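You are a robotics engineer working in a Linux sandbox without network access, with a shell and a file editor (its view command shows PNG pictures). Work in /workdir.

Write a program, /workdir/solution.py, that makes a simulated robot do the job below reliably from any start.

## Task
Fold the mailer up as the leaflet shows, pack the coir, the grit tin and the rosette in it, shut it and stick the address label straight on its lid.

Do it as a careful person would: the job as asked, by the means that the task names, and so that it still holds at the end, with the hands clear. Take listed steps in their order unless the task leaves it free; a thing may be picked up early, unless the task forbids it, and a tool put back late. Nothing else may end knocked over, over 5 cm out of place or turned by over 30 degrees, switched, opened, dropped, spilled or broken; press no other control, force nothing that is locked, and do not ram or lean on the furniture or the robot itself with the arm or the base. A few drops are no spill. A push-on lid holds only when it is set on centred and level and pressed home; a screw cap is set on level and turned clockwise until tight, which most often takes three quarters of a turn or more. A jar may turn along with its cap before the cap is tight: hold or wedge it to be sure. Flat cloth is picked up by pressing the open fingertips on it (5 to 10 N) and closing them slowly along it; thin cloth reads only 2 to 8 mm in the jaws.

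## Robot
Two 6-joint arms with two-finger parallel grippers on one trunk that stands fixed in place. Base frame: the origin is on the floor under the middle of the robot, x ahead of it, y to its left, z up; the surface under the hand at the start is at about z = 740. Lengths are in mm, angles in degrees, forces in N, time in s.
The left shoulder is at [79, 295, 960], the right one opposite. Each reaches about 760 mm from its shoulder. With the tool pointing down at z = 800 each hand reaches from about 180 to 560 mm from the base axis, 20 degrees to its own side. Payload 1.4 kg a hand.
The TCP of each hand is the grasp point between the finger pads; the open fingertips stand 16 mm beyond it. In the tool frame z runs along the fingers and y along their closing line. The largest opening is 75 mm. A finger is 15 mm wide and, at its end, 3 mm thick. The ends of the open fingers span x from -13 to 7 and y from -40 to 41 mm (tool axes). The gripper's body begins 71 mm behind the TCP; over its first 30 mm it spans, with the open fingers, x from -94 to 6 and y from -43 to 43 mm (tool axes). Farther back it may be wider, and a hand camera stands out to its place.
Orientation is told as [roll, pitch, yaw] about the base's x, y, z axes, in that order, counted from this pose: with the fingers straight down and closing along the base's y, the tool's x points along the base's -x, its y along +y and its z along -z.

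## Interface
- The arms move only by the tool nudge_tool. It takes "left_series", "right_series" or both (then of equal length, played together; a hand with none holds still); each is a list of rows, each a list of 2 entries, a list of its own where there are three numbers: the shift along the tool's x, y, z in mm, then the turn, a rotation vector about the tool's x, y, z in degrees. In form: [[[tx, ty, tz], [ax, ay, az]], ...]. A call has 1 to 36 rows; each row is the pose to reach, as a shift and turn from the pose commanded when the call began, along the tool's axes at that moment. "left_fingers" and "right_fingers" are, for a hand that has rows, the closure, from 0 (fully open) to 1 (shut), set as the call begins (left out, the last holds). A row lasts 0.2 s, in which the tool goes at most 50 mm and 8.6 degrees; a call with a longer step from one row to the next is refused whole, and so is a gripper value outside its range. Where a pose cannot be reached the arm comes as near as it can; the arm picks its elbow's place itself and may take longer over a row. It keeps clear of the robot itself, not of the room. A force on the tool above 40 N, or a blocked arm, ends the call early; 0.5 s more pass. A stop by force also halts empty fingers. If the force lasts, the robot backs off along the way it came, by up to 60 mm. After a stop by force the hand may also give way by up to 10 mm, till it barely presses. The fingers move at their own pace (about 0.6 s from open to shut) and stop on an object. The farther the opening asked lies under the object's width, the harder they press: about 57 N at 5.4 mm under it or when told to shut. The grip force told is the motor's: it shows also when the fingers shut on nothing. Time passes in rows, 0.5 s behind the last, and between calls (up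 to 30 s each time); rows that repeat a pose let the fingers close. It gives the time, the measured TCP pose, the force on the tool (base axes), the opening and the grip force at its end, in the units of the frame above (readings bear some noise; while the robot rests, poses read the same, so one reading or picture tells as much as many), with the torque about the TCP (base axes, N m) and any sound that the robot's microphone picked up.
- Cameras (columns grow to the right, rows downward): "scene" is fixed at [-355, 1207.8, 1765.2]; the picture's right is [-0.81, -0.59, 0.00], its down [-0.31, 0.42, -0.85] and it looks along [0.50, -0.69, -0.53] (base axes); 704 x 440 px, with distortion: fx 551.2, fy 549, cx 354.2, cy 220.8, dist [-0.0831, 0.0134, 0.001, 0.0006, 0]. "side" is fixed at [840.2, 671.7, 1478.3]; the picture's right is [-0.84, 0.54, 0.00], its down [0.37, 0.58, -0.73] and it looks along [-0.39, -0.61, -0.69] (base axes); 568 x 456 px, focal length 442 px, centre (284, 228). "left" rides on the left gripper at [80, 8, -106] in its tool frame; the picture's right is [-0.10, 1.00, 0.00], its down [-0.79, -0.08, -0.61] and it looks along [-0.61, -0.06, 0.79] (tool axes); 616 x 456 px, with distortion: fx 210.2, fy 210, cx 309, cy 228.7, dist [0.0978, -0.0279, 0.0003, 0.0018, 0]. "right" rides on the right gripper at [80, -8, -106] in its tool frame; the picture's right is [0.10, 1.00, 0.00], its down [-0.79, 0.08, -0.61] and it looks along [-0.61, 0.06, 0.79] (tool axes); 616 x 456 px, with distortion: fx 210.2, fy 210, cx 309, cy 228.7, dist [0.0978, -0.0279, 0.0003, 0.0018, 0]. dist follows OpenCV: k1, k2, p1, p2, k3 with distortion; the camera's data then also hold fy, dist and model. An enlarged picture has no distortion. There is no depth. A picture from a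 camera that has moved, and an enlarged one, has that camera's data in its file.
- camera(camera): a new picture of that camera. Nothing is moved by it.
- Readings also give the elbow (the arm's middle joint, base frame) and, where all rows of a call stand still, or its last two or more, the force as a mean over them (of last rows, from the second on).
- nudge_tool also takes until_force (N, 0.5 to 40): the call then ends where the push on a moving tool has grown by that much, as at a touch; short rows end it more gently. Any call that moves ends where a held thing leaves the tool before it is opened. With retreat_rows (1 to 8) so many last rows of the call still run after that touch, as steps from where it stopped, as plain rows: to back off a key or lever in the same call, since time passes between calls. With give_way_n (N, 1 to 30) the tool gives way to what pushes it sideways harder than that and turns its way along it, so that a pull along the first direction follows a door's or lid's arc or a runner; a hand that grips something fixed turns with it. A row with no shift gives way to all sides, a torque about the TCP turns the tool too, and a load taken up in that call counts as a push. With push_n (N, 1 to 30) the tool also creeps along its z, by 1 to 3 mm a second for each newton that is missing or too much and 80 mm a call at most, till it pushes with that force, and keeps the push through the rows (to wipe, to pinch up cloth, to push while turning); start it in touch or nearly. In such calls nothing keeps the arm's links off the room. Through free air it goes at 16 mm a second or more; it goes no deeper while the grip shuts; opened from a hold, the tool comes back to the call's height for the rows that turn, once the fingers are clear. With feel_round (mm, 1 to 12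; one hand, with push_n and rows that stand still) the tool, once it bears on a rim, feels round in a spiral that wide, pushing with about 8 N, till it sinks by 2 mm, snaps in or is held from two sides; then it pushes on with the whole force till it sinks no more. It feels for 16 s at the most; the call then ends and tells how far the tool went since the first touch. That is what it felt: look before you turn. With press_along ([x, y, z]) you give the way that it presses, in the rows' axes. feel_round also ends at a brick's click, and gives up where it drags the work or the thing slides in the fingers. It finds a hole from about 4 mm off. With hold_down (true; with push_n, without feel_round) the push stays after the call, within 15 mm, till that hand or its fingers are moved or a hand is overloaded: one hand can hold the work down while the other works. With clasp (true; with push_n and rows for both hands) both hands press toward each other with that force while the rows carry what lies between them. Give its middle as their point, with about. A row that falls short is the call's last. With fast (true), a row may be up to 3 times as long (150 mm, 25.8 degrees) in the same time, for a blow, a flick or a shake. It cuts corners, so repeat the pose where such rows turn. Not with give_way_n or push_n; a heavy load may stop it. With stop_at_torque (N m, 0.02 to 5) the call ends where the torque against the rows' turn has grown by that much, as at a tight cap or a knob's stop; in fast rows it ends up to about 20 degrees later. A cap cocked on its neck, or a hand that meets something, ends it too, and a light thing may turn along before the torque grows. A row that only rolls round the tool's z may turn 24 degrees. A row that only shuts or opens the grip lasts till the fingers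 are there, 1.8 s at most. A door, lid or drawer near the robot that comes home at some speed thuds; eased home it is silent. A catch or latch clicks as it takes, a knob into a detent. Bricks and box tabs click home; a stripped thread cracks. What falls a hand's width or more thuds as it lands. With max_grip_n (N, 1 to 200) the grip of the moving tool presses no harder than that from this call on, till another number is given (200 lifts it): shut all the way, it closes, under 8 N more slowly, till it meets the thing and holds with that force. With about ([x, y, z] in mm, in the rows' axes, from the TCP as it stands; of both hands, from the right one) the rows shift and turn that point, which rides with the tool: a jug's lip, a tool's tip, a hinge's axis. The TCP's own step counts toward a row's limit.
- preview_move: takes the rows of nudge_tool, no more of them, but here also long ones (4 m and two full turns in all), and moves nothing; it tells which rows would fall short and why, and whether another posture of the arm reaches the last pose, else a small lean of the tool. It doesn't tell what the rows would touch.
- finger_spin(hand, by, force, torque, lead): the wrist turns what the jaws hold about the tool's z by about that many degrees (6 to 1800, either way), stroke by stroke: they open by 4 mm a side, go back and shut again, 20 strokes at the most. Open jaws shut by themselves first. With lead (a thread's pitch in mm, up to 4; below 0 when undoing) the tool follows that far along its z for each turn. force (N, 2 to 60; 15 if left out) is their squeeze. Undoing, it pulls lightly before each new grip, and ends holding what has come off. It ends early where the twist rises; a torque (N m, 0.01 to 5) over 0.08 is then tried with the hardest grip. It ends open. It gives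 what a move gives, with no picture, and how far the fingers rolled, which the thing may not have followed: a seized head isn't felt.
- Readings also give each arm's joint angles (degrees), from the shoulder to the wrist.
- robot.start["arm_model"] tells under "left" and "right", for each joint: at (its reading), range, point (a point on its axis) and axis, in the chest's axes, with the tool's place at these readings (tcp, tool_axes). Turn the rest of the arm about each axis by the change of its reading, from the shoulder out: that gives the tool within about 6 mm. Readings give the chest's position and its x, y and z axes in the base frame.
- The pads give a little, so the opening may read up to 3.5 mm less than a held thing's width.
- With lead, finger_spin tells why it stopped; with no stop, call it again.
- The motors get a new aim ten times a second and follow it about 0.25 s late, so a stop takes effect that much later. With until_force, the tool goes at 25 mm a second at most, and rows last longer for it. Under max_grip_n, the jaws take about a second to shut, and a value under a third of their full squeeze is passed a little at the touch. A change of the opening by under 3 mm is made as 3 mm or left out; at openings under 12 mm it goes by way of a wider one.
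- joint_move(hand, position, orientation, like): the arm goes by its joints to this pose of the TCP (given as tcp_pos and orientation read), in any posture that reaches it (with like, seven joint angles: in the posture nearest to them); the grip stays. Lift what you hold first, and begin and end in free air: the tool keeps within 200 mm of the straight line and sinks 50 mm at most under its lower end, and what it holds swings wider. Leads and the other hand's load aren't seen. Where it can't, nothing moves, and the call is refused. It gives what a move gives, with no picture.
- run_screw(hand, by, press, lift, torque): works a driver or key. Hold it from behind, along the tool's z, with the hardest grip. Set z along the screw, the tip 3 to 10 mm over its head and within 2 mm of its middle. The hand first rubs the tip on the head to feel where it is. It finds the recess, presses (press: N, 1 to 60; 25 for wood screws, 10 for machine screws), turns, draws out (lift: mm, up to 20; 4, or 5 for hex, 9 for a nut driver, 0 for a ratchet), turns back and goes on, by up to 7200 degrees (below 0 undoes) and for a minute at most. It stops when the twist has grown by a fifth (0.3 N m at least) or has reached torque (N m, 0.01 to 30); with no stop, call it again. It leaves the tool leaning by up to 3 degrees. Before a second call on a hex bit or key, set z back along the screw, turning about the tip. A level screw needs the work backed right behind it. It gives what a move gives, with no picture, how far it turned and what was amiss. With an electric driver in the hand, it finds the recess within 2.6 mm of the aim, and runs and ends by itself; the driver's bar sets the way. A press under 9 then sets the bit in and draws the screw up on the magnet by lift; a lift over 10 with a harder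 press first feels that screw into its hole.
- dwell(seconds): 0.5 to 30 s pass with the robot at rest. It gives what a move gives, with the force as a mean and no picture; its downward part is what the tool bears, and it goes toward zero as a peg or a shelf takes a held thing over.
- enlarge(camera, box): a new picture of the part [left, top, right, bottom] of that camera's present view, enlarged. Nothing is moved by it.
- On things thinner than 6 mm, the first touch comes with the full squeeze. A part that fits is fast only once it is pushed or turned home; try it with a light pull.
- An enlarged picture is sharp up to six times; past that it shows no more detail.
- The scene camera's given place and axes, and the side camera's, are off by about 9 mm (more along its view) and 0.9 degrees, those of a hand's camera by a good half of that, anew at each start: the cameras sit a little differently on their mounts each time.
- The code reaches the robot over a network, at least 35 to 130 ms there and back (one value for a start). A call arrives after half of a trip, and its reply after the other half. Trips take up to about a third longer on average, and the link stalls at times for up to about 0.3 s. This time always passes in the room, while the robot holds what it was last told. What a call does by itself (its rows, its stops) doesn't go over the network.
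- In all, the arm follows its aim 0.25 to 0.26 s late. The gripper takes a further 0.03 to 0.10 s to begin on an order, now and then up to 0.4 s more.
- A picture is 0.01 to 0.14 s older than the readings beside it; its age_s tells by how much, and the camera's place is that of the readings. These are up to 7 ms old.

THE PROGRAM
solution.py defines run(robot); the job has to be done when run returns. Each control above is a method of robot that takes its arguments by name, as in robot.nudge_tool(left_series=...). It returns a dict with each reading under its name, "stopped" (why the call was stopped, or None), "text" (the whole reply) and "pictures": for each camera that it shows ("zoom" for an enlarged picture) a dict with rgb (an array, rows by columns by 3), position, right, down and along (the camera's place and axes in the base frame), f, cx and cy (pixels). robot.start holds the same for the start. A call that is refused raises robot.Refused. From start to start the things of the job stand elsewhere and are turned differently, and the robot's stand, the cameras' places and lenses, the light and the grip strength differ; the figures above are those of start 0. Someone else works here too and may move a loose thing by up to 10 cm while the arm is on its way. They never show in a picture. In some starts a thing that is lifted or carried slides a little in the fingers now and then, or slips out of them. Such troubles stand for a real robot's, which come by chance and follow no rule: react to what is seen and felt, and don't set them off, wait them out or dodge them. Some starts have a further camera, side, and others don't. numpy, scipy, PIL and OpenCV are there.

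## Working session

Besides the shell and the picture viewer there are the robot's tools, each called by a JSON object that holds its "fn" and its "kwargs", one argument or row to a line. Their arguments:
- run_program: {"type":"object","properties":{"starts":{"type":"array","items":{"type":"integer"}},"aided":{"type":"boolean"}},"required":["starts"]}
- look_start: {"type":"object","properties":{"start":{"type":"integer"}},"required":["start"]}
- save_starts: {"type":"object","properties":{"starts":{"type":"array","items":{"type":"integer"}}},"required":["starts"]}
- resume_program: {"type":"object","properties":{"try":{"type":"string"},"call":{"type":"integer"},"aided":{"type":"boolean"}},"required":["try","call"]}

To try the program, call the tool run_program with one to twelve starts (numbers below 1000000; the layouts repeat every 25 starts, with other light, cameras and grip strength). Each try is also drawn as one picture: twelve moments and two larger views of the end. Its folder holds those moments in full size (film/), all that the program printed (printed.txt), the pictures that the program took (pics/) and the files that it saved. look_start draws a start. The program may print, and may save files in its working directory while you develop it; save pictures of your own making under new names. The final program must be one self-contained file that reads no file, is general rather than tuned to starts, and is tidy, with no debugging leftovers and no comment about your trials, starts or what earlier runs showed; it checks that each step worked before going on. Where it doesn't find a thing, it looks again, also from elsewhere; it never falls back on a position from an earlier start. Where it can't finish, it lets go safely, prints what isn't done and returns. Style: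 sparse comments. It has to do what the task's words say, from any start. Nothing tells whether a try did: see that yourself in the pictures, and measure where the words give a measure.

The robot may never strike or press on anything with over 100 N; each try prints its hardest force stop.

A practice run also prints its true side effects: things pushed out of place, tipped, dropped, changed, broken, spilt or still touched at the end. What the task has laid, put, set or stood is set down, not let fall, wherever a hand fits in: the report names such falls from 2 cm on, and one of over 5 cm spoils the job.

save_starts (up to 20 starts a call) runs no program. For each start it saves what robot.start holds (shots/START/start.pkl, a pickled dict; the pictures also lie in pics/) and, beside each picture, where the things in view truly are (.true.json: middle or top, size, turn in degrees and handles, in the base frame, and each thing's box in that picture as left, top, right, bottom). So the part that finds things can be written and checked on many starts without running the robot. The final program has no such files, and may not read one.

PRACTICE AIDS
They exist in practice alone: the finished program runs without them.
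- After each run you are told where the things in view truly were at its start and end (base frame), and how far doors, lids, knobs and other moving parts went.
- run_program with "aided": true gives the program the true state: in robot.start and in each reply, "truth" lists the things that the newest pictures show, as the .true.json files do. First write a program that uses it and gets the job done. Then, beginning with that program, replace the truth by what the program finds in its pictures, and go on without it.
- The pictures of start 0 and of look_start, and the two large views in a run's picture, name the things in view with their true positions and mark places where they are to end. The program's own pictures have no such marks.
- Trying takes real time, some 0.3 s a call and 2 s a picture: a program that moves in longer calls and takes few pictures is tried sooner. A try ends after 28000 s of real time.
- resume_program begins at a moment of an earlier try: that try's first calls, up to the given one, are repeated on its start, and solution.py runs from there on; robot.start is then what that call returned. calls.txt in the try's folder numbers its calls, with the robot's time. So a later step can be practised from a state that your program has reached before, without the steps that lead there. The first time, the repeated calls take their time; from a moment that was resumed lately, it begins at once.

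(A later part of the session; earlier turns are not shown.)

{"fn": "run_program", "kwargs": {
  "starts": [25,27,29,30,31,32,33,34,35,37,45,49],
  "aided": true
}}

```text
start 25: the program crashed; ended at 446 s after 246 calls; force stops 0; side effects: parcel left front ear is still touched; parcel left back ear is still touched; parcel right inner is still touched; picture: runs/176_start25/film.png
truly, at the start (base frame, mm): mailer middle [409.0, 52.0, 741.0], turned -87.0 degrees; coir middle [541.0, 293.0, 760.0], turned 160.0 degrees; mailer inside top [413.0, 53.0, 743.0], turned -87.0 degrees; grit tin middle [570.0, 373.0, 760.0], turned 160.0 degrees; rosette middle [600.0, 451.0, 766.0], turned 160.0 degrees; address label middle [496.0, -267.0, 815.0], turned -108.0 degrees; label feeder middle [532.0, -278.0, 777.0], turned -108.0 degrees; mailer right inner wall middle [421.0, -160.0, 741.0], turned to 0.0 degrees (shut 90.0, open 0.0); mailer right wall top middle [419.0, -123.0, 741.0], turned to 0.0 degrees (shut 90.0, open 0.0); mailer right front ear middle [320.0, -82.0, 741.0], turned to -0.0 degrees (shut 90.0, open 0.0); mailer left inner wall middle [398.0, 265.0, 741.0], turned to 0.0 degrees (shut 90.0, open 0.0); mailer right outer wall middle [417.0, -85.0, 741.0], turned to 0.0 degrees (shut 90.0, open 0.0); mailer left wall top middle [400.0, 228.0, 741.0], turned to 0.0 degrees (shut 90.0, open 0.0); mailer left front ear middle [305.0, 175.0, 741.0], turned to -0.0 degrees (shut 90.0, open 0.0)
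truly, at the end (base frame, mm): mailer middle [368.0, 123.0, 745.0], turned -89.0 degrees; coir middle [541.0, 294.0, 760.0], turned 161.0 degrees; mailer inside top [372.0, 123.0, 747.0], turned -89.0 degrees; grit tin middle [570.0, 373.0, 760.0], turned 160.0 degrees; rosette middle [600.0, 451.0, 766.0], turned 160.0 degrees; address label middle [496.0, -267.0, 815.0], turned -108.0 degrees; mailer right outer wall middle [369.0, -3.0, 769.0], turned to 50.5 degrees (shut 90.0, open 0.0); mailer right back ear middle [403.0, 23.0, 776.0], turned to 88.9 degrees (shut 90.0, open 0.0); mailer left front ear middle [329.0, 222.0, 780.0], turned to 89.8 degrees (shut 90.0, open 0.0); mailer left back ear middle [399.0, 223.0, 781.0], turned to 90.0 degrees (shut 90.0, open 0.0); mailer right wall top middle [369.0, -26.0, 799.0], turned to 25.8 degrees (shut 90.0, open 0.0); mailer right inner wall middle [368.0, 5.0, 814.0], turned to 84.3 degrees (shut 90.0, open 0.0); mailer left outer wall middle [365.0, 261.0, 748.0], turned to 0.3 degrees (shut 90.0, open 0.0); mailer right front ear middle [333.0, 20.0, 776.0], turned to 86.4 degrees (shut 90.0, open 0.0); mailer left wall top middle [364.0, 299.0, 750.0], turned to 1.1 degrees (shut 90.0, open 0.0); mailer right lid wing middle [440.0, 4.0, 876.0], turned to 0.1 degrees (shut 90.0, open 0.0)
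truly, parts that move: mailer right inner wall turns from 90 (shut) to 0 (open) degrees: 0 at the start, -2.1 to 122.3 on the way, 84.3 at the end; mailer right wall top turns from 90 (shut) to 0 (open) degrees: 0 at the start, -8 to 95.8 on the way, 25.8 at the end; mailer right front ear turns from 90 (shut) to 0 (open) degrees: -0 at the start, -0.8 to 164 on the way, 86.4 at the end; mailer left inner wall turns from 90 (shut) to 0 (open) degrees: 0 at the start, 0 to 1.2 on the way, 0.9 at the end; mailer right outer wall turns from 90 (shut) to 0 (open) degrees: 0 at the start, 0 to 90.4 on the way, 50.5 at the end; mailer left wall top turns from 90 (shut) to 0 (open) degrees: 0 at the start, 0 to 1.9 on the way, 1.1 at the end; mailer left front ear turns from 90 (shut) to 0 (open) degrees: -0 at the start, -0 to 172 on the way, 89.8 at the end; mailer left outer wall turns from 90 (shut) to 0 (open) degrees: 0 at the start, -0.2 to 13.3 on the way, 0.3 at the end
Traceback (most recent call last):
  File "solution.py", line 4, in run
    def run(robot): play(robot,STEPS)
                    ~~~~^^^^^^^^^^^^^
  File "/workdir/dev.py", line 125, in play
    try: getattr(job,n)(B); B.done=n; i+=1
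         ~~~~~~~~~~~~~~^^^
  File "/workdir/job.py", line 301, in first_side
    def first_side(B): lock_side(B,OTHER[B.first])
                       ~~~~~~~~~^^^^^^^^^^^^^^^^^^
  File "/workdir/job.py", line 296, in lock_side
    roll(B,h); width=seat(B,h,clicks)
                     ~~~~^^^^^^^^^^^^
  File "/workdir/job.py", line 270, in seat
    B.jaws(h,max(30,width+12)); B.leave(h,[S(50),side_pose(M,h,100,100)])
    ~~~~~~^^^^^^^^^^^^^^^^^^^^
  File "/workdir/bot.py", line 146, in jaws
    def jaws(s,h,width,rows=2,**options): return s.shift({h:[0*UP]*rows},{h:width},**options)
                                                 ~~~~~~~^^^^^^^^^^^^^^^^^^^^^^^^^^^^^^^^^^^^^
  File "/workdir/bot.py", line 145, in shift
    return s.send({h:[(s.cmd[h][0]+d,s.cmd[h][1]) for d in ds] for h,ds in ways.items()},jaws,**options)
           ~~~~~~^^^^^^^^^^^^^^^^^^^^^^^^^^^^^^^^^^^^^^^^^^^^^^^^^^^^^^^^^^^^^^^^^^^^^^^^^^^^^^^^^^^^^^^
  File "/workdir/bot.py", line 106, in send
    r=s.call('nudge_tool',**args); s.stop=r['stopped'] or ('out of reach' if 'out of reach' in r['text'] else None)
  File "/workdir/dev.py", line 31, in call
    s.n+=1; r=super().call(name,**kw); s.note(r)
              ~~~~~~~~~~~~^^^^^^^^^^^
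  File "/workdir/bot.py", line 75, in call
    r=getattr(s.robot,name)(**kw)
Refused: -0.046666666666666634 is not a number from 0 to 1

start 27: the program crashed; ended at 628 s after 364 calls; force stops 1, the hardest at 40 N; side effects: parcel left front ear is still touched; parcel right back ear is still touched; parcel left back ear is still touched; parcel right front ear is still touched; parcel right inner is still touched; picture: runs/176_start27/film.png
truly, at the start (base frame, mm): mailer middle [303.0, 32.0, 741.0], turned -75.0 degrees; coir middle [327.0, 424.0, 760.0], turned 38.0 degrees; mailer inside top [307.0, 33.0, 743.0], turned -75.0 degrees; grit tin middle [380.0, 358.0, 760.0], turned 38.0 degrees; rosette middle [431.0, 291.0, 766.0], turned 38.0 degrees; address label middle [353.0, -352.0, 815.0], turned -96.0 degrees; mailer front wall middle [208.0, 6.0, 741.0], turned to 0.0 degrees (shut 90.0, open 0.0); mailer right front ear middle [242.0, -118.0, 741.0], turned to -0.0 degrees (shut 90.0, open 0.0); mailer left inner wall middle [248.0, 238.0, 741.0], turned to 0.0 degrees (shut 90.0, open 0.0); mailer right outer wall middle [338.0, -102.0, 741.0], turned to 0.0 degrees (shut 90.0, open 0.0); mailer left wall top middle [258.0, 202.0, 741.0], turned to 0.0 degrees (shut 90.0, open 0.0); mailer back wall middle [398.0, 57.0, 741.0], turned to -0.0 degrees (shut 90.0, open 0.0); mailer left front ear middle [176.0, 131.0, 741.0], turned to -0.0 degrees (shut 90.0, open 0.0); mailer left back ear middle [364.0, 181.0, 741.0], turned to 0.0 degrees (shut 90.0, open 0.0); mailer left outer wall middle [268.0, 165.0, 741.0], turned to 0.0 degrees (shut 90.0, open 0.0); mailer right wall top middle [348.0, -138.0, 741.0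], turned to 0.0 degrees (shut 90.0, open 0.0)
truly, at the end (base frame, mm): mailer middle [350.0, 26.0, 743.0], turned -82.0 degrees; coir middle [328.0, 425.0, 760.0], turned 40.0 degrees; mailer inside top [354.0, 27.0, 745.0], turned -82.0 degrees; grit tin middle [382.0, 360.0, 760.0], turned 40.0 degrees; rosette middle [434.0, 295.0, 766.0], turned 40.0 degrees; address label middle [353.0, -352.0, 815.0], turned -95.0 degrees; mailer right outer wall middle [369.0, -103.0, 766.0], turned to 36.3 degrees (shut 90.0, open 0.0); mailer left front ear middle [298.0, 119.0, 777.0], turned to 92.6 degrees (shut 90.0, open 0.0); mailer right wall top middle [373.0, -132.0, 791.0], turned to 31.9 degrees (shut 90.0, open 0.0); mailer right inner wall middle [368.0, -102.0, 809.0], turned to 84.3 degrees (shut 90.0, open 0.0); mailer right back ear middle [401.0, -70.0, 780.0], turned to 82.6 degrees (shut 90.0, open 0.0); mailer left back ear middle [372.0, 129.0, 776.0], turned to 93.6 degrees (shut 90.0, open 0.0); mailer left outer wall middle [330.0, 163.0, 744.0], turned to 5.0 degrees (shut 90.0, open 0.0); mailer right front ear middle [323.0, -66.0, 780.0], turned to 113.9 degrees (shut 90.0, open 0.0); mailer left wall top middle [324.0, 200.0, 746.0], turned to -0.9 degrees (shut 90.0, open 0.0); mailer front wall middle [284.0, 17.0, 778.0], turned to 86.2 degrees (shut 90.0, open 0.0)
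truly, parts that move: mailer front wall turns from 90 (shut) to 0 (open) degrees: 0 at the start, 0 to 96.8 on the way, 86.2 at the end; mailer right front ear turns from 90 (shut) to 0 (open) degrees: -0 at the start, -0.5 to 162.2 on the way, 113.9 at the end; mailer left inner wall turns from 90 (shut) to 0 (open) degrees: 0 at the start, -0.7 to 0.1 on the way, -0.7 at the end; mailer right outer wall turns from 90 (shut) to 0 (open) degrees: 0 at the start, -1.7 to 90.4 on the way, 36.3 at the end; mailer left wall top turns from 90 (shut) to 0 (open) degrees: 0 at the start, -1 to 0.3 on the way, -0.9 at the end; mailer back wall turns from 90 (shut) to 0 (open) degrees: -0 at the start, -0.2 to 162.3 on the way, 86.9 at the end; mailer left front ear turns from 90 (shut) to 0 (open) degrees: -0 at the start, -0 to 172 on the way, 92.6 at the end; mailer left back ear turns from 90 (shut) to 0 (open) degrees: 0 at the start, -77.9 to 172 on the way, 93.6 at the end
Traceback (most recent call last):
  File "solution.py", line 4, in run
    def run(robot): play(robot,STEPS)
                    ~~~~^^^^^^^^^^^^^
  File "/workdir/dev.py", line 125, in play
    try: getattr(job,n)(B); B.done=n; i+=1
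         ~~~~~~~~~~~~~~^^^
  File "/workdir/job.py", line 301, in first_side
    def first_side(B): lock_side(B,OTHER[B.first])
                       ~~~~~~~~~^^^^^^^^^^^^^^^^^^
  File "/workdir/job.py", line 296, in lock_side
    roll(B,h); width=seat(B,h,clicks)
                     ~~~~^^^^^^^^^^^^
  File "/workdir/job.py", line 270, in seat
    B.jaws(h,max(30,width+12)); B.leave(h,[S(50),side_pose(M,h,100,100)])
    ~~~~~~^^^^^^^^^^^^^^^^^^^^
  File "/workdir/bot.py", line 146, in jaws
    def jaws(s,h,width,rows=2,**options): return s.shift({h:[0*UP]*rows},{h:width},**options)
                                                 ~~~~~~~^^^^^^^^^^^^^^^^^^^^^^^^^^^^^^^^^^^^^
  File "/workdir/bot.py", line 145, in shift
    return s.send({h:[(s.cmd[h][0]+d,s.cmd[h][1]) for d in ds] for h,ds in ways.items()},jaws,**options)
           ~~~~~~^^^^^^^^^^^^^^^^^^^^^^^^^^^^^^^^^^^^^^^^^^^^^^^^^^^^^^^^^^^^^^^^^^^^^^^^^^^^^^^^^^^^^^^
  File "/workdir/bot.py", line 106, in send
    r=s.call('nudge_tool',**args); s.stop=r['stopped'] or ('out of reach' if 'out of reach' in r['text'] else None)
  File "/workdir/dev.py", line 31, in call
    s.n+=1; r=super().call(name,**kw); s.note(r)
              ~~~~~~~~~~~~^^^^^^^^^^^
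  File "/workdir/bot.py", line 75, in call
    r=getattr(s.robot,name)(**kw)
Refused: -0.040000000000000036 is not a number from 0 to 1

start 29: the program crashed; ended at 432 s after 227 calls; force stops 1, the hardest at 42 N; side effects: parcel left front ear is still touched; parcel left back ear is still touched; parcel right inner is still touched; parcel right back ear is still touched; picture: runs/176_start29/film.png
truly, at the start (base frame, mm): mailer middle [327.0, 143.0, 741.0], turned -83.0 degrees; coir middle [260.0, 475.0, 760.0], turned 78.0 degrees; mailer inside top [331.0, 144.0, 743.0], turned -83.0 degrees; grit tin middle [343.0, 457.0, 760.0], turned 78.0 degrees; rosette middle [424.0, 438.0, 766.0], turned 78.0 degrees; address label middle [394.0, -254.0, 815.0], turned -61.0 degrees; mailer right front ear middle [247.0, 3.0, 741.0], turned to -0.0 degrees (shut 90.0, open 0.0); mailer right outer wall middle [345.0, 6.0, 741.0], turned to 0.0 degrees (shut 90.0, open 0.0); mailer right wall top middle [350.0, -31.0, 741.0], turned to 0.0 degrees (shut 90.0, open 0.0); mailer front wall middle [230.0, 130.0, 741.0], turned to 0.0 degrees (shut 90.0, open 0.0); goods board middle [343.0, 457.0, 744.0], turned 78.0 degrees; mailer right inner wall middle [355.0, -68.0, 741.0], turned to 0.0 degrees (shut 90.0, open 0.0); mailer left inner wall middle [299.0, 354.0, 741.0], turned to 0.0 degrees (shut 90.0, open 0.0); mailer left wall top middle [304.0, 317.0, 741.0], turned to 0.0 degrees (shut 90.0, open 0.0); mailer right back ear middle [440.0, 28.0, 741.0], turned to 0.0 degrees (shut 90.0, open 0.0); mailer left outer wall middle [309.0, 280.0, 741.0], turned to 0.0 degrees (shut 90.0, open 0.0)
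truly, at the end (base frame, mm): mailer middle [391.0, 120.0, 745.0], turned -86.0 degrees; coir middle [259.0, 475.0, 760.0], turned 78.0 degrees; mailer inside top [395.0, 121.0, 746.0], turned -86.0 degrees; grit tin middle [343.0, 458.0, 760.0], turned 78.0 degrees; rosette middle [424.0, 439.0, 766.0], turned 78.0 degrees; address label middle [378.0, -264.0, 815.0], turned -46.0 degrees; mailer right outer wall middle [400.0, -7.0, 768.0], turned to 45.8 degrees (shut 90.0, open 0.0); mailer left front ear middle [345.0, 217.0, 780.0], turned to 89.8 degrees (shut 90.0, open 0.0); mailer right wall top middle [401.0, -32.0, 796.0], turned to 31.6 degrees (shut 90.0, open 0.0); mailer right inner wall middle [398.0, -2.0, 812.0], turned to 81.2 degrees (shut 90.0, open 0.0); mailer left back ear middle [419.0, 222.0, 782.0], turned to 90.7 degrees (shut 90.0, open 0.0); mailer left outer wall middle [380.0, 258.0, 747.0], turned to 0.6 degrees (shut 90.0, open 0.0); mailer right back ear middle [436.0, 36.0, 779.0], turned to 117.6 degrees (shut 90.0, open 0.0); mailer right front ear middle [361.0, 14.0, 777.0], turned to 83.9 degrees (shut 90.0, open 0.0); mailer left wall top middle [377.0, 296.0, 748.0], turned to 1.1 degrees (shut 90.0, open 0.0); mailer left inner wall middle [375.0, 333.0, 750.0], turned to 0.7 degrees (shut 90.0, open 0.0)
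truly, parts that move: mailer right front ear turns from 90 (shut) to 0 (open) degrees: -0 at the start, -0 to 159 on the way, 83.9 at the end; mailer right outer wall turns from 90 (shut) to 0 (open) degrees: 0 at the start, -2 to 90.4 on the way, 45.8 at the end; mailer right wall top turns from 90 (shut) to 0 (open) degrees: 0 at the start, -1 to 99.3 on the way, 31.6 at the end; mailer front wall turns from 90 (shut) to 0 (open) degrees: 0 at the start, 0 to 90.3 on the way, 87.2 at the end; mailer right inner wall turns from 90 (shut) to 0 (open) degrees: 0 at the start, 0 to 116.9 on the way, 81.2 at the end; mailer left inner wall turns from 90 (shut) to 0 (open) degrees: 0 at the start, 0 to 1.2 on the way, 0.7 at the end; mailer left wall top turns from 90 (shut) to 0 (open) degrees: 0 at the start, 0 to 1.9 on the way, 1.1 at the end; mailer right back ear turns from 90 (shut) to 0 (open) degrees: 0 at the start, -38.9 to 170.1 on the way, 117.6 at the end
Traceback (most recent call last):
  File "solution.py", line 4, in run
    def run(robot): play(robot,STEPS)
                    ~~~~^^^^^^^^^^^^^
  File "/workdir/dev.py", line 125, in play
    try: getattr(job,n)(B); B.done=n; i+=1
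         ~~~~~~~~~~~~~~^^^
  File "/workdir/job.py", line 301, in first_side
    def first_side(B): lock_side(B,OTHER[B.first])
                       ~~~~~~~~~^^^^^^^^^^^^^^^^^^
  File "/workdir/job.py", line 296, in lock_side
    roll(B,h); width=seat(B,h,clicks)
                     ~~~~^^^^^^^^^^^^
  File "/workdir/job.py", line 270, in seat
    B.jaws(h,max(30,width+12)); B.leave(h,[S(50),side_pose(M,h,100,100)])
    ~~~~~~^^^^^^^^^^^^^^^^^^^^
  File "/workdir/bot.py", line 146, in jaws
    def jaws(s,h,width,rows=2,**options): return s.shift({h:[0*UP]*rows},{h:width},**options)
                                                 ~~~~~~~^^^^^^^^^^^^^^^^^^^^^^^^^^^^^^^^^^^^^
  File "/workdir/bot.py", line 145, in shift
    return s.send({h:[(s.cmd[h][0]+d,s.cmd[h][1]) for d in ds] for h,ds in ways.items()},jaws,**options)
           ~~~~~~^^^^^^^^^^^^^^^^^^^^^^^^^^^^^^^^^^^^^^^^^^^^^^^^^^^^^^^^^^^^^^^^^^^^^^^^^^^^^^^^^^^^^^^
  File "/workdir/bot.py", line 106, in send
    r=s.call('nudge_tool',**args); s.stop=r['stopped'] or ('out of reach' if 'out of reach' in r['text'] else None)
  File "/workdir/dev.py", line 31, in call
    s.n+=1; r=super().call(name,**kw); s.note(r)
              ~~~~~~~~~~~~^^^^^^^^^^^
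  File "/workdir/bot.py", line 75, in call
    r=getattr(s.robot,name)(**kw)
Refused: -0.04533333333333345 is not a number from 0 to 1

start 30: the program crashed; ended at 549 s after 300 calls; force stops 0; side effects: parcel right front ear is still touched; parcel right back ear is still touched; parcel left inner is still touched; picture: runs/176_start30/film.png
truly, at the start (base frame, mm): mailer middle [341.0, -81.0, 741.0], turned -101.0 degrees; coir middle [320.0, 235.0, 760.0], turned -179.0 degrees; mailer inside top [345.0, -82.0, 743.0], turned -101.0 degrees; grit tin middle [318.0, 320.0, 760.0], turned -179.0 degrees; rosette middle [318.0, 403.0, 766.0], turned -179.0 degrees; address label middle [375.0, -444.0, 815.0], turned -119.0 degrees; mailer front wall middle [245.0, -63.0, 741.0], turned to 0.0 degrees (shut 90.0, open 0.0); mailer right outer wall middle [316.0, -217.0, 741.0], turned to 0.0 degrees (shut 90.0, open 0.0); mailer right front ear middle [222.0, -190.0, 741.0], turned to -0.0 degrees (shut 90.0, open 0.0); mailer back wall middle [438.0, -100.0, 741.0], turned to -0.0 degrees (shut 90.0, open 0.0); mailer right wall top middle [309.0, -254.0, 741.0], turned to 0.0 degrees (shut 90.0, open 0.0); mailer right back ear middle [413.0, -226.0, 741.0], turned to 0.0 degrees (shut 90.0, open 0.0); mailer left inner wall middle [381.0, 128.0, 741.0], turned to 0.0 degrees (shut 90.0, open 0.0); mailer left front ear middle [270.0, 63.0, 741.0], turned to -0.0 degrees (shut 90.0, open 0.0); mailer left wall top middle [374.0, 91.0, 741.0], turned to 0.0 degrees (shut 90.0, open 0.0); goods board middle [318.0, 320.0, 744.0], turned -179.0 degrees
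truly, at the end (base frame, mm): mailer middle [421.0, -75.0, 744.0], turned -92.0 degrees; coir middle [338.0, 268.0, 760.0], turned -173.0 degrees; mailer inside top [425.0, -75.0, 745.0], turned -92.0 degrees; grit tin middle [328.0, 353.0, 760.0], turned -173.0 degrees; rosette middle [320.0, 436.0, 766.0], turned -173.0 degrees; address label middle [375.0, -444.0, 815.0], turned -119.0 degrees; mailer left outer wall middle [425.0, 53.0, 767.0], turned to 43.8 degrees (shut 90.0, open 0.0); mailer right front ear middle [383.0, -174.0, 779.0], turned to 89.3 degrees (shut 90.0, open 0.0); mailer left wall top middle [427.0, 79.0, 794.0], turned to 32.4 degrees (shut 90.0, open 0.0); mailer left inner wall middle [426.0, 47.0, 808.0], turned to 85.9 degrees (shut 90.0, open 0.0); mailer left back ear middle [461.0, 25.0, 776.0], turned to 86.8 degrees (shut 90.0, open 0.0); mailer right back ear middle [455.0, -176.0, 777.0], turned to 90.0 degrees (shut 90.0, open 0.0); mailer right outer wall middle [417.0, -213.0, 747.0], turned to 4.6 degrees (shut 90.0, open 0.0); mailer left front ear middle [389.0, 28.0, 778.0], turned to 85.5 degrees (shut 90.0, open 0.0); mailer right wall top middle [416.0, -251.0, 750.0], turned to 1.0 degrees (shut 90.0, open 0.0); mailer right inner wall middle [415.0, -288.0, 754.0], turned to 0.1 degrees (shut 90.0, open 0.0)
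truly, parts that move: mailer front wall turns from 90 (shut) to 0 (open) degrees: 0 at the start, 0 to 91.7 on the way, 88.9 at the end; mailer right outer wall turns from 90 (shut) to 0 (open) degrees: 0 at the start, -0.2 to 17.2 on the way, 4.6 at the end; mailer right front ear turns from 90 (shut) to 0 (open) degrees: -0 at the start, -0 to 172 on the way, 89.3 at the end; mailer back wall turns from 90 (shut) to 0 (open) degrees: -0 at the start, -0.1 to 162.5 on the way, 87.6 at the end; mailer right wall top turns from 90 (shut) to 0 (open) degrees: 0 at the start, 0 to 1.3 on the way, 1 at the end; mailer right back ear turns from 90 (shut) to 0 (open) degrees: 0 at the start, -78.2 to 172 on the way, 90 at the end; mailer left inner wall turns from 90 (shut) to 0 (open) degrees: 0 at the start, -0.4 to 124.3 on the way, 85.9 at the end; mailer left front ear turns from 90 (shut) to 0 (open) degrees: -0 at the start, -0.4 to 163.7 on the way, 85.5 at the end
Traceback (most recent call last):
  File "solution.py", line 4, in run
    def run(robot): play(robot,STEPS)
                    ~~~~^^^^^^^^^^^^^
  File "/workdir/dev.py", line 125, in play
    try: getattr(job,n)(B); B.done=n; i+=1
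         ~~~~~~~~~~~~~~^^^
  File "/workdir/job.py", line 301, in first_side
    def first_side(B): lock_side(B,OTHER[B.first])
                       ~~~~~~~~~^^^^^^^^^^^^^^^^^^
  File "/workdir/job.py", line 296, in lock_side
    roll(B,h); width=seat(B,h,clicks)
                     ~~~~^^^^^^^^^^^^
  File "/workdir/job.py", line 270, in seat
    B.jaws(h,max(30,width+12)); B.leave(h,[S(50),side_pose(M,h,100,100)])
    ~~~~~~^^^^^^^^^^^^^^^^^^^^
  File "/workdir/bot.py", line 146, in jaws
    def jaws(s,h,width,rows=2,**options): return s.shift({h:[0*UP]*rows},{h:width},**options)
                                                 ~~~~~~~^^^^^^^^^^^^^^^^^^^^^^^^^^^^^^^^^^^^^
  File "/workdir/bot.py", line 145, in shift
    return s.send({h:[(s.cmd[h][0]+d,s.cmd[h][1]) for d in ds] for h,ds in ways.items()},jaws,**options)
           ~~~~~~^^^^^^^^^^^^^^^^^^^^^^^^^^^^^^^^^^^^^^^^^^^^^^^^^^^^^^^^^^^^^^^^^^^^^^^^^^^^^^^^^^^^^^^
  File "/workdir/bot.py", line 106, in send
    r=s.call('nudge_tool',**args); s.stop=r['stopped'] or ('out of reach' if 'out of reach' in r['text'] else None)
  File "/workdir/dev.py", line 31, in call
    s.n+=1; r=super().call(name,**kw); s.note(r)
              ~~~~~~~~~~~~^^^^^^^^^^^
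  File "/workdir/bot.py", line 75, in call
    r=getattr(s.robot,name)(**kw)
Refused: -0.052000000000000046 is not a number from 0 to 1

start 31: the program crashed; ended at 496 s after 285 calls; force stops 1, the hardest at 44 N; side effects: parcel left side is still touched; parcel left inner is still touched; parcel right inner is still touched; picture: runs/176_start31/film.png
truly, at the start (base frame, mm): mailer middle [356.0, -95.0, 741.0], turned -104.0 degrees; coir middle [531.0, 401.0, 760.0], turned -29.0 degrees; mailer inside top [360.0, -96.0, 743.0], turned -104.0 degrees; grit tin middle [490.0, 326.0, 760.0], turned -29.0 degrees; rosette middle [449.0, 254.0, 766.0], turned -29.0 degrees; address label middle [437.0, -374.0, 815.0], turned -112.0 degrees; mailer front wall middle [261.0, -70.0, 741.0], turned to 0.0 degrees (shut 90.0, open 0.0); mailer left inner wall middle [410.0, 111.0, 741.0], turned to 0.0 degrees (shut 90.0, open 0.0); mailer left wall top middle [400.0, 75.0, 741.0], turned to 0.0 degrees (shut 90.0, open 0.0); mailer back wall middle [452.0, -120.0, 741.0], turned to -0.0 degrees (shut 90.0, open 0.0); mailer left front ear middle [294.0, 54.0, 741.0], turned to -0.0 degrees (shut 90.0, open 0.0); mailer left outer wall middle [391.0, 39.0, 741.0], turned to 0.0 degrees (shut 90.0, open 0.0); mailer right outer wall middle [322.0, -229.0, 741.0], turned to 0.0 degrees (shut 90.0, open 0.0); mailer right front ear middle [230.0, -195.0, 741.0], turned to -0.0 degrees (shut 90.0, open 0.0); mailer right wall top middle [312.0, -265.0, 741.0], turned to 0.0 degrees (shut 90.0, open 0.0); mailer left back ear middle [483.0, 5.0, 741.0], turned to 0.0 degrees (shut 90.0, open 0.0)
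truly, at the end (base frame, mm): mailer middle [402.0, 0.0, 743.0], turned -86.0 degrees; coir middle [531.0, 401.0, 760.0], turned -29.0 degrees; mailer inside top [406.0, 0.0, 745.0], turned -86.0 degrees; grit tin middle [490.0, 327.0, 760.0], turned -29.0 degrees; rosette middle [449.0, 255.0, 766.0], turned -29.0 degrees; address label middle [437.0, -374.0, 815.0], turned -112.0 degrees; mailer left inner wall middle [397.0, 97.0, 779.0], turned to 99.0 degrees (shut 90.0, open 0.0); mailer left outer wall middle [397.0, 103.0, 778.0], turned to 90.0 degrees (shut 90.0, open 0.0); mailer right outer wall middle [411.0, -127.0, 769.0], turned to 47.0 degrees (shut 90.0, open 0.0); mailer left wall top middle [398.0, 100.0, 813.0], turned to 81.3 degrees (shut 90.0, open 0.0); mailer left front ear middle [361.0, 98.0, 779.0], turned to 89.6 degrees (shut 90.0, open 0.0); mailer right back ear middle [444.0, -97.0, 775.0], turned to 91.6 degrees (shut 90.0, open 0.0); mailer right inner wall middle [411.0, -119.0, 809.0], turned to 85.9 degrees (shut 90.0, open 0.0); mailer right wall top middle [413.0, -151.0, 797.0], turned to 31.9 degrees (shut 90.0, open 0.0); mailer left back ear middle [431.0, 102.0, 775.0], turned to 89.6 degrees (shut 90.0, open 0.0); mailer right front ear middle [373.0, -101.0, 779.0], turned to 91.8 degrees (shut 90.0, open 0.0)
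truly, parts that move: mailer front wall turns from 90 (shut) to 0 (open) degrees: 0 at the start, 0 to 91.8 on the way, 86.5 at the end; mailer left inner wall turns from 90 (shut) to 0 (open) degrees: 0 at the start, -0.1 to 109.9 on the way, 99 at the end; mailer left wall top turns from 90 (shut) to 0 (open) degrees: 0 at the start, -0.2 to 98.6 on the way, 81.3 at the end; mailer back wall turns from 90 (shut) to 0 (open) degrees: -0 at the start, -0.4 to 156.4 on the way, 88.8 at the end; mailer left front ear turns from 90 (shut) to 0 (open) degrees: -0 at the start, -0 to 172 on the way, 89.6 at the end; mailer left outer wall turns from 90 (shut) to 0 (open) degrees: 0 at the start, -0.1 to 90.4 on the way, 90 at the end; mailer right outer wall turns from 90 (shut) to 0 (open) degrees: 0 at the start, -0.1 to 90.4 on the way, 47 at the end; mailer right front ear turns from 90 (shut) to 0 (open) degrees: -0 at the start, -0 to 172 on the way, 91.8 at the end
Traceback (most recent call last):
  File "solution.py", line 4, in run
    def run(robot): play(robot,STEPS)
                    ~~~~^^^^^^^^^^^^^
  File "/workdir/dev.py", line 125, in play
    try: getattr(job,n)(B); B.done=n; i+=1
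         ~~~~~~~~~~~~~~^^^
  File "/workdir/job.py", line 307, in second_side
    tow(B,o,spot(B,385,lambda M:side_poses(M,h)+[(o,side_grip(M,o,30))])); lock_side(B,h)
                                                                           ~~~~~~~~~^^^^^
  File "/workdir/job.py", line 296, in lock_side
    roll(B,h); width=seat(B,h,clicks)
                     ~~~~^^^^^^^^^^^^
  File "/workdir/job.py", line 270, in seat
    B.jaws(h,max(30,width+12)); B.leave(h,[S(50),side_pose(M,h,100,100)])
    ~~~~~~^^^^^^^^^^^^^^^^^^^^
  File "/workdir/bot.py", line 146, in jaws
    def jaws(s,h,width,rows=2,**options): return s.shift({h:[0*UP]*rows},{h:width},**options)
                                                 ~~~~~~~^^^^^^^^^^^^^^^^^^^^^^^^^^^^^^^^^^^^^
  File "/workdir/bot.py", line 145, in shift
    return s.send({h:[(s.cmd[h][0]+d,s.cmd[h][1]) for d in ds] for h,ds in ways.items()},jaws,**options)
           ~~~~~~^^^^^^^^^^^^^^^^^^^^^^^^^^^^^^^^^^^^^^^^^^^^^^^^^^^^^^^^^^^^^^^^^^^^^^^^^^^^^^^^^^^^^^^
  File "/workdir/bot.py", line 106, in send
    r=s.call('nudge_tool',**args); s.stop=r['stopped'] or ('out of reach' if 'out of reach' in r['text'] else None)
  File "/workdir/dev.py", line 31, in call
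    s.n+=1; r=super().call(name,**kw); s.note(r)
              ~~~~~~~~~~~~^^^^^^^^^^^
  File "/workdir/bot.py", line 75, in call
    r=getattr(s.robot,name)(**kw)
Refused: -0.022666666666666613 is not a number from 0 to 1

start 32: the program crashed; ended at 605 s after 320 calls; force stops 2, the hardest at 45 N; side effects: parcel right side is still touched; parcel right inner is still touched; parcel left side is still touched; parcel left roll is still touched; picture: runs/176_start32/film.png
truly, at the start (base frame, mm): mailer middle [361.0, 91.0, 741.0], turned -71.0 degrees; coir middle [435.0, 462.0, 760.0], turned -81.0 degrees; mailer inside top [365.0, 92.0, 743.0], turned -71.0 degrees; grit tin middle [351.0, 448.0, 760.0], turned -81.0 degrees; rosette middle [268.0, 436.0, 766.0], turned -81.0 degrees; address label middle [455.0, -295.0, 815.0], turned -108.0 degrees; label feeder middle [490.0, -307.0, 777.0], turned -108.0 degrees; mailer left inner wall middle [293.0, 292.0, 741.0], turned to 0.0 degrees (shut 90.0, open 0.0); mailer left wall top middle [305.0, 257.0, 741.0], turned to 0.0 degrees (shut 90.0, open 0.0); mailer left outer wall middle [317.0, 221.0, 741.0], turned to 0.0 degrees (shut 90.0, open 0.0); mailer left back ear middle [412.0, 244.0, 741.0], turned to 0.0 degrees (shut 90.0, open 0.0); goods board middle [351.0, 448.0, 744.0], turned -81.0 degrees; mailer left front ear middle [228.0, 181.0, 741.0], turned to -0.0 degrees (shut 90.0, open 0.0); mailer left lid wing middle [509.0, 265.0, 741.0], turned to 0.0 degrees (shut 90.0, open 0.0); mailer right inner wall middle [429.0, -111.0, 741.0], turned to 0.0 degrees (shut 90.0, open 0.0); mailer back wall middle [455.0, 122.0, 741.0], turned to -0.0 degrees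 (shut 90.0, open 0.0)
truly, at the end (base frame, mm): mailer middle [406.0, -19.0, 744.0], turned -96.0 degrees; coir middle [435.0, 462.0, 760.0], turned -81.0 degrees; mailer inside top [410.0, -19.0, 745.0], turned -96.0 degrees; grit tin middle [351.0, 448.0, 760.0], turned -81.0 degrees; rosette middle [268.0, 436.0, 766.0], turned -81.0 degrees; address label middle [455.0, -295.0, 815.0], turned -108.0 degrees; mailer right inner wall middle [395.0, -114.0, 781.0], turned to 91.1 degrees (shut 90.0, open 0.0); mailer right outer wall middle [394.0, -121.0, 781.0], turned to 90.3 degrees (shut 90.0, open 0.0); mailer left front ear middle [382.0, 84.0, 774.0], turned to 92.6 degrees (shut 90.0, open 0.0); mailer right wall top middle [395.0, -116.0, 815.0], turned to 89.3 degrees (shut 90.0, open 0.0); mailer right front ear middle [360.0, -114.0, 779.0], turned to 89.9 degrees (shut 90.0, open 0.0); mailer left outer wall middle [418.0, 94.0, 775.0], turned to 74.7 degrees (shut 90.0, open 0.0); mailer right back ear middle [429.0, -121.0, 779.0], turned to 89.9 degrees (shut 90.0, open 0.0); mailer left inner wall middle [416.0, 74.0, 829.0], turned to 71.4 degrees (shut 90.0, open 0.0); mailer left wall top middle [419.0, 104.0, 811.0], turned to 9.3 degrees (shut 90.0, open 0.0); mailer left back ear middle [451.0, 76.0, 774.0], turned to 91.7 degrees (shut 90.0, open 0.0)
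truly, parts that move: mailer left inner wall turns from 90 (shut) to 0 (open) degrees: 0 at the start, 0 to 125.3 on the way, 71.4 at the end; mailer left wall top turns from 90 (shut) to 0 (open) degrees: 0 at the start, -10.4 to 99 on the way, 9.3 at the end; mailer left outer wall turns from 90 (shut) to 0 (open) degrees: 0 at the start, -2.1 to 90.4 on the way, 74.7 at the end; mailer left back ear turns from 90 (shut) to 0 (open) degrees: 0 at the start, -78.5 to 172 on the way, 91.7 at the end; mailer left front ear turns from 90 (shut) to 0 (open) degrees: -0 at the start, -0 to 172 on the way, 92.6 at the end; mailer left lid wing turns from 90 (shut) to 0 (open) degrees: 0 at the start, -12.8 to 32.2 on the way, 2.2 at the end; mailer right inner wall turns from 90 (shut) to 0 (open) degrees: 0 at the start, 0 to 110.6 on the way, 91.1 at the end; mailer back wall turns from 90 (shut) to 0 (open) degrees: -0 at the start, -0.1 to 162.6 on the way, 90.8 at the end
Traceback (most recent call last):
  File "solution.py", line 4, in run
    def run(robot): play(robot,STEPS)
                    ~~~~^^^^^^^^^^^^^
  File "/workdir/dev.py", line 125, in play
    try: getattr(job,n)(B); B.done=n; i+=1
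         ~~~~~~~~~~~~~~^^^
  File "/workdir/job.py", line 307, in second_side
    tow(B,o,spot(B,385,lambda M:side_poses(M,h)+[(o,side_grip(M,o,30))])); lock_side(B,h)
                                                                           ~~~~~~~~~^^^^^
  File "/workdir/job.py", line 296, in lock_side
    roll(B,h); width=seat(B,h,clicks)
                     ~~~~^^^^^^^^^^^^
  File "/workdir/job.py", line 270, in seat
    B.jaws(h,max(30,width+12)); B.leave(h,[S(50),side_pose(M,h,100,100)])
    ~~~~~~^^^^^^^^^^^^^^^^^^^^
  File "/workdir/bot.py", line 146, in jaws
    def jaws(s,h,width,rows=2,**options): return s.shift({h:[0*UP]*rows},{h:width},**options)
                                                 ~~~~~~~^^^^^^^^^^^^^^^^^^^^^^^^^^^^^^^^^^^^^
  File "/workdir/bot.py", line 145, in shift
    return s.send({h:[(s.cmd[h][0]+d,s.cmd[h][1]) for d in ds] for h,ds in ways.items()},jaws,**options)
           ~~~~~~^^^^^^^^^^^^^^^^^^^^^^^^^^^^^^^^^^^^^^^^^^^^^^^^^^^^^^^^^^^^^^^^^^^^^^^^^^^^^^^^^^^^^^^
  File "/workdir/bot.py", line 106, in send
    r=s.call('nudge_tool',**args); s.stop=r['stopped'] or ('out of reach' if 'out of reach' in r['text'] else None)
  File "/workdir/dev.py", line 31, in call
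    s.n+=1; r=super().call(name,**kw); s.note(r)
              ~~~~~~~~~~~~^^^^^^^^^^^
  File "/workdir/bot.py", line 75, in call
    r=getattr(s.robot,name)(**kw)
Refused: -0.005333333333333412 is not a number from 0 to 1

start 33: the program ran to its end; ended at 923 s after 539 calls; force stops 0; side effects: none; picture: runs/176_start33/film.png
truly, at the start (base frame, mm): mailer middle [404.0, 69.0, 741.0], turned -93.0 degrees; coir middle [586.0, 349.0, 760.0], turned -100.0 degrees; mailer inside top [408.0, 68.0, 743.0], turned -93.0 degrees; grit tin middle [502.0, 363.0, 760.0], turned -100.0 degrees; rosette middle [421.0, 378.0, 766.0], turned -100.0 degrees; address label middle [476.0, -360.0, 815.0], turned -95.0 degrees; mailer right front ear middle [299.0, -54.0, 741.0], turned to -0.0 degrees (shut 90.0, open 0.0); mailer front wall middle [306.0, 74.0, 741.0], turned to 0.0 degrees (shut 90.0, open 0.0); mailer right outer wall middle [396.0, -69.0, 741.0], turned to 0.0 degrees (shut 90.0, open 0.0); mailer right wall top middle [394.0, -107.0, 741.0], turned to 0.0 degrees (shut 90.0, open 0.0); mailer right inner wall middle [392.0, -144.0, 741.0], turned to 0.0 degrees (shut 90.0, open 0.0); mailer right back ear middle [493.0, -65.0, 741.0], turned to 0.0 degrees (shut 90.0, open 0.0); mailer left front ear middle [314.0, 203.0, 741.0], turned to -0.0 degrees (shut 90.0, open 0.0); mailer back wall middle [502.0, 63.0, 741.0], turned to -0.0 degrees (shut 90.0, open 0.0); mailer left outer wall middle [411.0, 206.0, 741.0], turned to 0.0 degrees (shut 90.0, open 0.0); mailer left wall top middle [414.0, 244.0, 741.0], turned to 0.0 degrees (shut 90.0, open 0.0)
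truly, at the end (base frame, mm): mailer middle [408.0, 7.0, 741.0], turned -67.0 degrees; coir middle [417.0, -40.0, 754.0], turned 112.0 degrees; mailer inside top [412.0, 8.0, 743.0], turned -67.0 degrees; grit tin middle [396.0, 15.0, 754.0], turned -136.0 degrees; rosette middle [376.0, 65.0, 760.0], turned -106.0 degrees; address label middle [408.0, 6.0, 810.0], turned -66.0 degrees; mailer left wall top middle [369.0, 99.0, 811.0], turned to 86.0 degrees (shut 90.0, open 0.0); mailer right wall top middle [448.0, -86.0, 811.0], turned to 76.8 degrees (shut 90.0, open 0.0); mailer left outer wall middle [367.0, 102.0, 776.0], turned to 89.6 degrees (shut 90.0, open 0.0); mailer right front ear middle [415.0, -99.0, 775.0], turned to 89.6 degrees (shut 90.0, open 0.0); mailer left front ear middle [336.0, 85.0, 775.0], turned to 89.6 degrees (shut 90.0, open 0.0); mailer left lid wing middle [372.0, 92.0, 782.0], turned to 89.2 degrees (shut 90.0, open 0.0); mailer left inner wall middle [370.0, 95.0, 777.0], turned to 93.4 degrees (shut 90.0, open 0.0); mailer left back ear middle [401.0, 112.0, 774.0], turned to 89.6 degrees (shut 90.0, open 0.0); mailer right outer wall middle [449.0, -89.0, 776.0], turned to 89.7 degrees (shut 90.0, open 0.0); mailer right lid wing middle [445.0, -78.0, 782.0], turned to 89.2 degrees (shut 90.0, open 0.0)
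truly, parts that move: mailer right front ear turns from 90 (shut) to 0 (open) degrees: -0 at the start, -1.3 to 169.3 on the way, 89.6 at the end; mailer front wall turns from 90 (shut) to 0 (open) degrees: 0 at the start, 0 to 91.1 on the way, 89.3 at the end; mailer right outer wall turns from 90 (shut) to 0 (open) degrees: 0 at the start, 0 to 90.4 on the way, 89.7 at the end; mailer right wall top turns from 90 (shut) to 0 (open) degrees: 0 at the start, -1.1 to 80.7 on the way, 76.8 at the end; mailer right inner wall turns from 90 (shut) to 0 (open) degrees: 0 at the start, -1.2 to 111 on the way, 102.4 at the end; mailer right back ear turns from 90 (shut) to 0 (open) degrees: 0 at the start, -78.8 to 172 on the way, 89.6 at the end; mailer left front ear turns from 90 (shut) to 0 (open) degrees: -0 at the start, -0 to 172 on the way, 89.6 at the end; mailer back wall turns from 90 (shut) to 0 (open) degrees: -0 at the start, -0.1 to 162.7 on the way, 91 at the end

start 34: the program ran to its end; ended at 944 s after 576 calls; force stops 0; side effects: none; picture: runs/176_start34/film.png
truly, at the start (base frame, mm): mailer middle [307.0, 79.0, 741.0], turned -104.0 degrees; coir middle [228.0, 423.0, 760.0], turned 115.0 degrees; mailer inside top [311.0, 78.0, 743.0], turned -104.0 degrees; grit tin middle [305.0, 459.0, 760.0], turned 115.0 degrees; rosette middle [381.0, 493.0, 766.0], turned 115.0 degrees; address label middle [387.0, -243.0, 815.0], turned -76.0 degrees; mailer right outer wall middle [273.0, -55.0, 741.0], turned to 0.0 degrees (shut 90.0, open 0.0); mailer front wall middle [212.0, 103.0, 741.0], turned to 0.0 degrees (shut 90.0, open 0.0); goods board middle [305.0, 459.0, 744.0], turned 115.0 degrees; mailer right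 front ear middle [181.0, -22.0, 741.0], turned to -0.0 degrees (shut 90.0, open 0.0); mailer right wall top middle [264.0, -92.0, 741.0], turned to 0.0 degrees (shut 90.0, open 0.0); mailer back wall middle [403.0, 55.0, 741.0], turned to -0.0 degrees (shut 90.0, open 0.0); mailer right back ear middle [370.0, -70.0, 741.0], turned to 0.0 degrees (shut 90.0, open 0.0); mailer right inner wall middle [255.0, -128.0, 741.0], turned to 0.0 degrees (shut 90.0, open 0.0); mailer left outer wall middle [341.0, 213.0, 741.0], turned to 0.0 degrees (shut 90.0, open 0.0); mailer left front ear middle [245.0, 228.0, 741.0], turned to -0.0 degrees (shut 90.0, open 0.0)
truly, at the end (base frame, mm): mailer middle [398.0, 10.0, 741.0], turned -90.0 degrees; coir middle [390.0, -25.0, 766.0], turned -91.0 degrees; mailer inside top [402.0, 10.0, 743.0], turned -90.0 degrees; grit tin middle [390.0, 26.0, 754.0], turned 84.0 degrees; rosette middle [388.0, 72.0, 760.0], turned 68.0 degrees; address label middle [387.0, -244.0, 815.0], turned -77.0 degrees; mailer lid middle [479.0, 10.0, 871.0], turned to -16.2 degrees (shut 90.0, open 0.0); mailer left wall top middle [398.0, 110.0, 811.0], turned to 87.3 degrees (shut 90.0, open 0.0); mailer tuck flap middle [504.0, 10.0, 961.0], turned to 0.3 degrees (shut 90.0, open 0.0); mailer left lid wing middle [477.0, 128.0, 872.0], turned to 2.3 degrees (shut 90.0, open 0.0); mailer front wall middle [334.0, 9.0, 776.0], turned to 89.3 degrees (shut 90.0, open 0.0); mailer left inner wall middle [398.0, 106.0, 777.0], turned to 92.1 degrees (shut 90.0, open 0.0); mailer left front ear middle [363.0, 110.0, 775.0], turned to 89.6 degrees (shut 90.0, open 0.0); mailer left outer wall middle [398.0, 113.0, 776.0], turned to 89.6 degrees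 (shut 90.0, open 0.0); mailer back wall middle [462.0, 10.0, 776.0], turned to 90.5 degrees (shut 90.0, open 0.0); mailer right wall top middle [399.0, -91.0, 811.0], turned to 79.3 degrees (shut 90.0, open 0.0)
truly, parts that move: mailer right outer wall turns from 90 (shut) to 0 (open) degrees: 0 at the start, 0 to 90.4 on the way, 89.7 at the end; mailer front wall turns from 90 (shut) to 0 (open) degrees: 0 at the start, 0 to 89.3 on the way, 89.3 at the end; mailer right front ear turns from 90 (shut) to 0 (open) degrees: -0 at the start, -1.3 to 172 on the way, 89.6 at the end; mailer right wall top turns from 90 (shut) to 0 (open) degrees: 0 at the start, 0 to 81.9 on the way, 79.3 at the end; mailer back wall turns from 90 (shut) to 0 (open) degrees: -0 at the start, -0.1 to 162.8 on the way, 90.5 at the end; mailer right back ear turns from 90 (shut) to 0 (open) degrees: 0 at the start, -78.8 to 172 on the way, 89.6 at the end; mailer right inner wall turns from 90 (shut) to 0 (open) degrees: 0 at the start, 0 to 110.5 on the way, 100 at the end; mailer left outer wall turns from 90 (shut) to 0 (open) degrees: 0 at the start, -0.2 to 90.4 on the way, 89.6 at the end

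start 35: the program ran to its end; ended at 1041 s after 606 calls; force stops 0; side effects: none; picture: runs/176_start35/film.png
truly, at the start (base frame, mm): mailer middle [325.0, -55.0, 741.0], turned -112.0 degrees; coir middle [519.0, 325.0, 760.0], turned -105.0 degrees; mailer inside top [328.0, -56.0, 743.0], turned -112.0 degrees; grit tin middle [437.0, 347.0, 760.0], turned -105.0 degrees; rosette middle [357.0, 370.0, 766.0], turned -105.0 degrees; address label middle [379.0, -363.0, 815.0], turned -82.0 degrees; mailer front wall middle [233.0, -19.0, 741.0], turned to 0.0 degrees (shut 90.0, open 0.0); mailer right front ear middle [187.0, -139.0, 741.0], turned to -0.0 degrees (shut 90.0, open 0.0); mailer right outer wall middle [274.0, -183.0, 741.0], turned to 0.0 degrees (shut 90.0, open 0.0); mailer left front ear middle [282.0, 101.0, 741.0], turned to -0.0 degrees (shut 90.0, open 0.0); mailer back wall middle [416.0, -91.0, 741.0], turned to -0.0 degrees (shut 90.0, open 0.0); mailer left outer wall middle [376.0, 73.0, 741.0], turned to 0.0 degrees (shut 90.0, open 0.0); mailer right wall top middle [260.0, -218.0, 741.0], turned to 0.0 degrees (shut 90.0, open 0.0); mailer right back ear middle [367.0, -210.0, 741.0], turned to 0.0 degrees (shut 90.0, open 0.0); mailer left wall top middle [390.0, 109.0, 741.0], turned to 0.0 degrees (shut 90.0, open 0.0); mailer left inner wall middle [403.0, 143.0, 741.0], turned to 0.0 degrees (shut 90.0, open 0.0)
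truly, at the end (base frame, mm): mailer middle [439.0, -12.0, 741.0], turned -94.0 degrees; coir middle [437.0, -58.0, 754.0], turned 86.0 degrees; mailer inside top [443.0, -13.0, 743.0], turned -94.0 degrees; grit tin middle [438.0, 4.0, 754.0], turned -167.0 degrees; rosette middle [447.0, 53.0, 760.0], turned -135.0 degrees; address label middle [434.0, -14.0, 810.0], turned -93.0 degrees; mailer left wall top middle [446.0, 88.0, 811.0], turned to 82.8 degrees (shut 90.0, open 0.0); mailer right wall top middle [433.0, -112.0, 811.0], turned to 85.3 degrees (shut 90.0, open 0.0); mailer left front ear middle [410.0, 90.0, 775.0], turned to 89.6 degrees (shut 90.0, open 0.0); mailer left outer wall middle [446.0, 91.0, 776.0], turned to 89.6 degrees (shut 90.0, open 0.0); mailer right front ear middle [398.0, -110.0, 775.0], turned to 89.6 degrees (shut 90.0, open 0.0); mailer left lid wing middle [446.0, 80.0, 782.0], turned to 89.2 degrees (shut 90.0, open 0.0); mailer left inner wall middle [445.0, 84.0, 777.0], turned to 96.6 degrees (shut 90.0, open 0.0); mailer right outer wall middle [433.0, -116.0, 776.0], turned to 89.6 degrees (shut 90.0, open 0.0); mailer right lid wing middle [434.0, -105.0, 782.0], turned to 89.2 degrees (shut 90.0, open 0.0); mailer right inner wall middle [433.0, -109.0, 777.0], turned to 94.1 degrees (shut 90.0, open 0.0)
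truly, parts that move: mailer front wall turns from 90 (shut) to 0 (open) degrees: 0 at the start, 0 to 90.8 on the way, 89.3 at the end; mailer right front ear turns from 90 (shut) to 0 (open) degrees: -0 at the start, -1.4 to 159.4 on the way, 89.6 at the end; mailer right outer wall turns from 90 (shut) to 0 (open) degrees: 0 at the start, -0.1 to 90.4 on the way, 89.6 at the end; mailer left front ear turns from 90 (shut) to 0 (open) degrees: -0 at the start, -0 to 172 on the way, 89.6 at the end; mailer back wall turns from 90 (shut) to 0 (open) degrees: -0 at the start, -0.2 to 163 on the way, 91 at the end; mailer left outer wall turns from 90 (shut) to 0 (open) degrees: 0 at the start, -0.2 to 90.4 on the way, 89.6 at the end; mailer right wall top turns from 90 (shut) to 0 (open) degrees: 0 at the start, 0 to 88.5 on the way, 85.3 at the end; mailer right back ear turns from 90 (shut) to 0 (open) degrees: 0 at the start, -78.8 to 172 on the way, 89.6 at the end

start 37: the program crashed; ended at 489 s after 275 calls; force stops 1, the hardest at 42 N; side effects: parcel right side is still touched; parcel right inner is still touched; parcel left side is still touched; parcel left inner is still touched; picture: runs/176_start37/film.png
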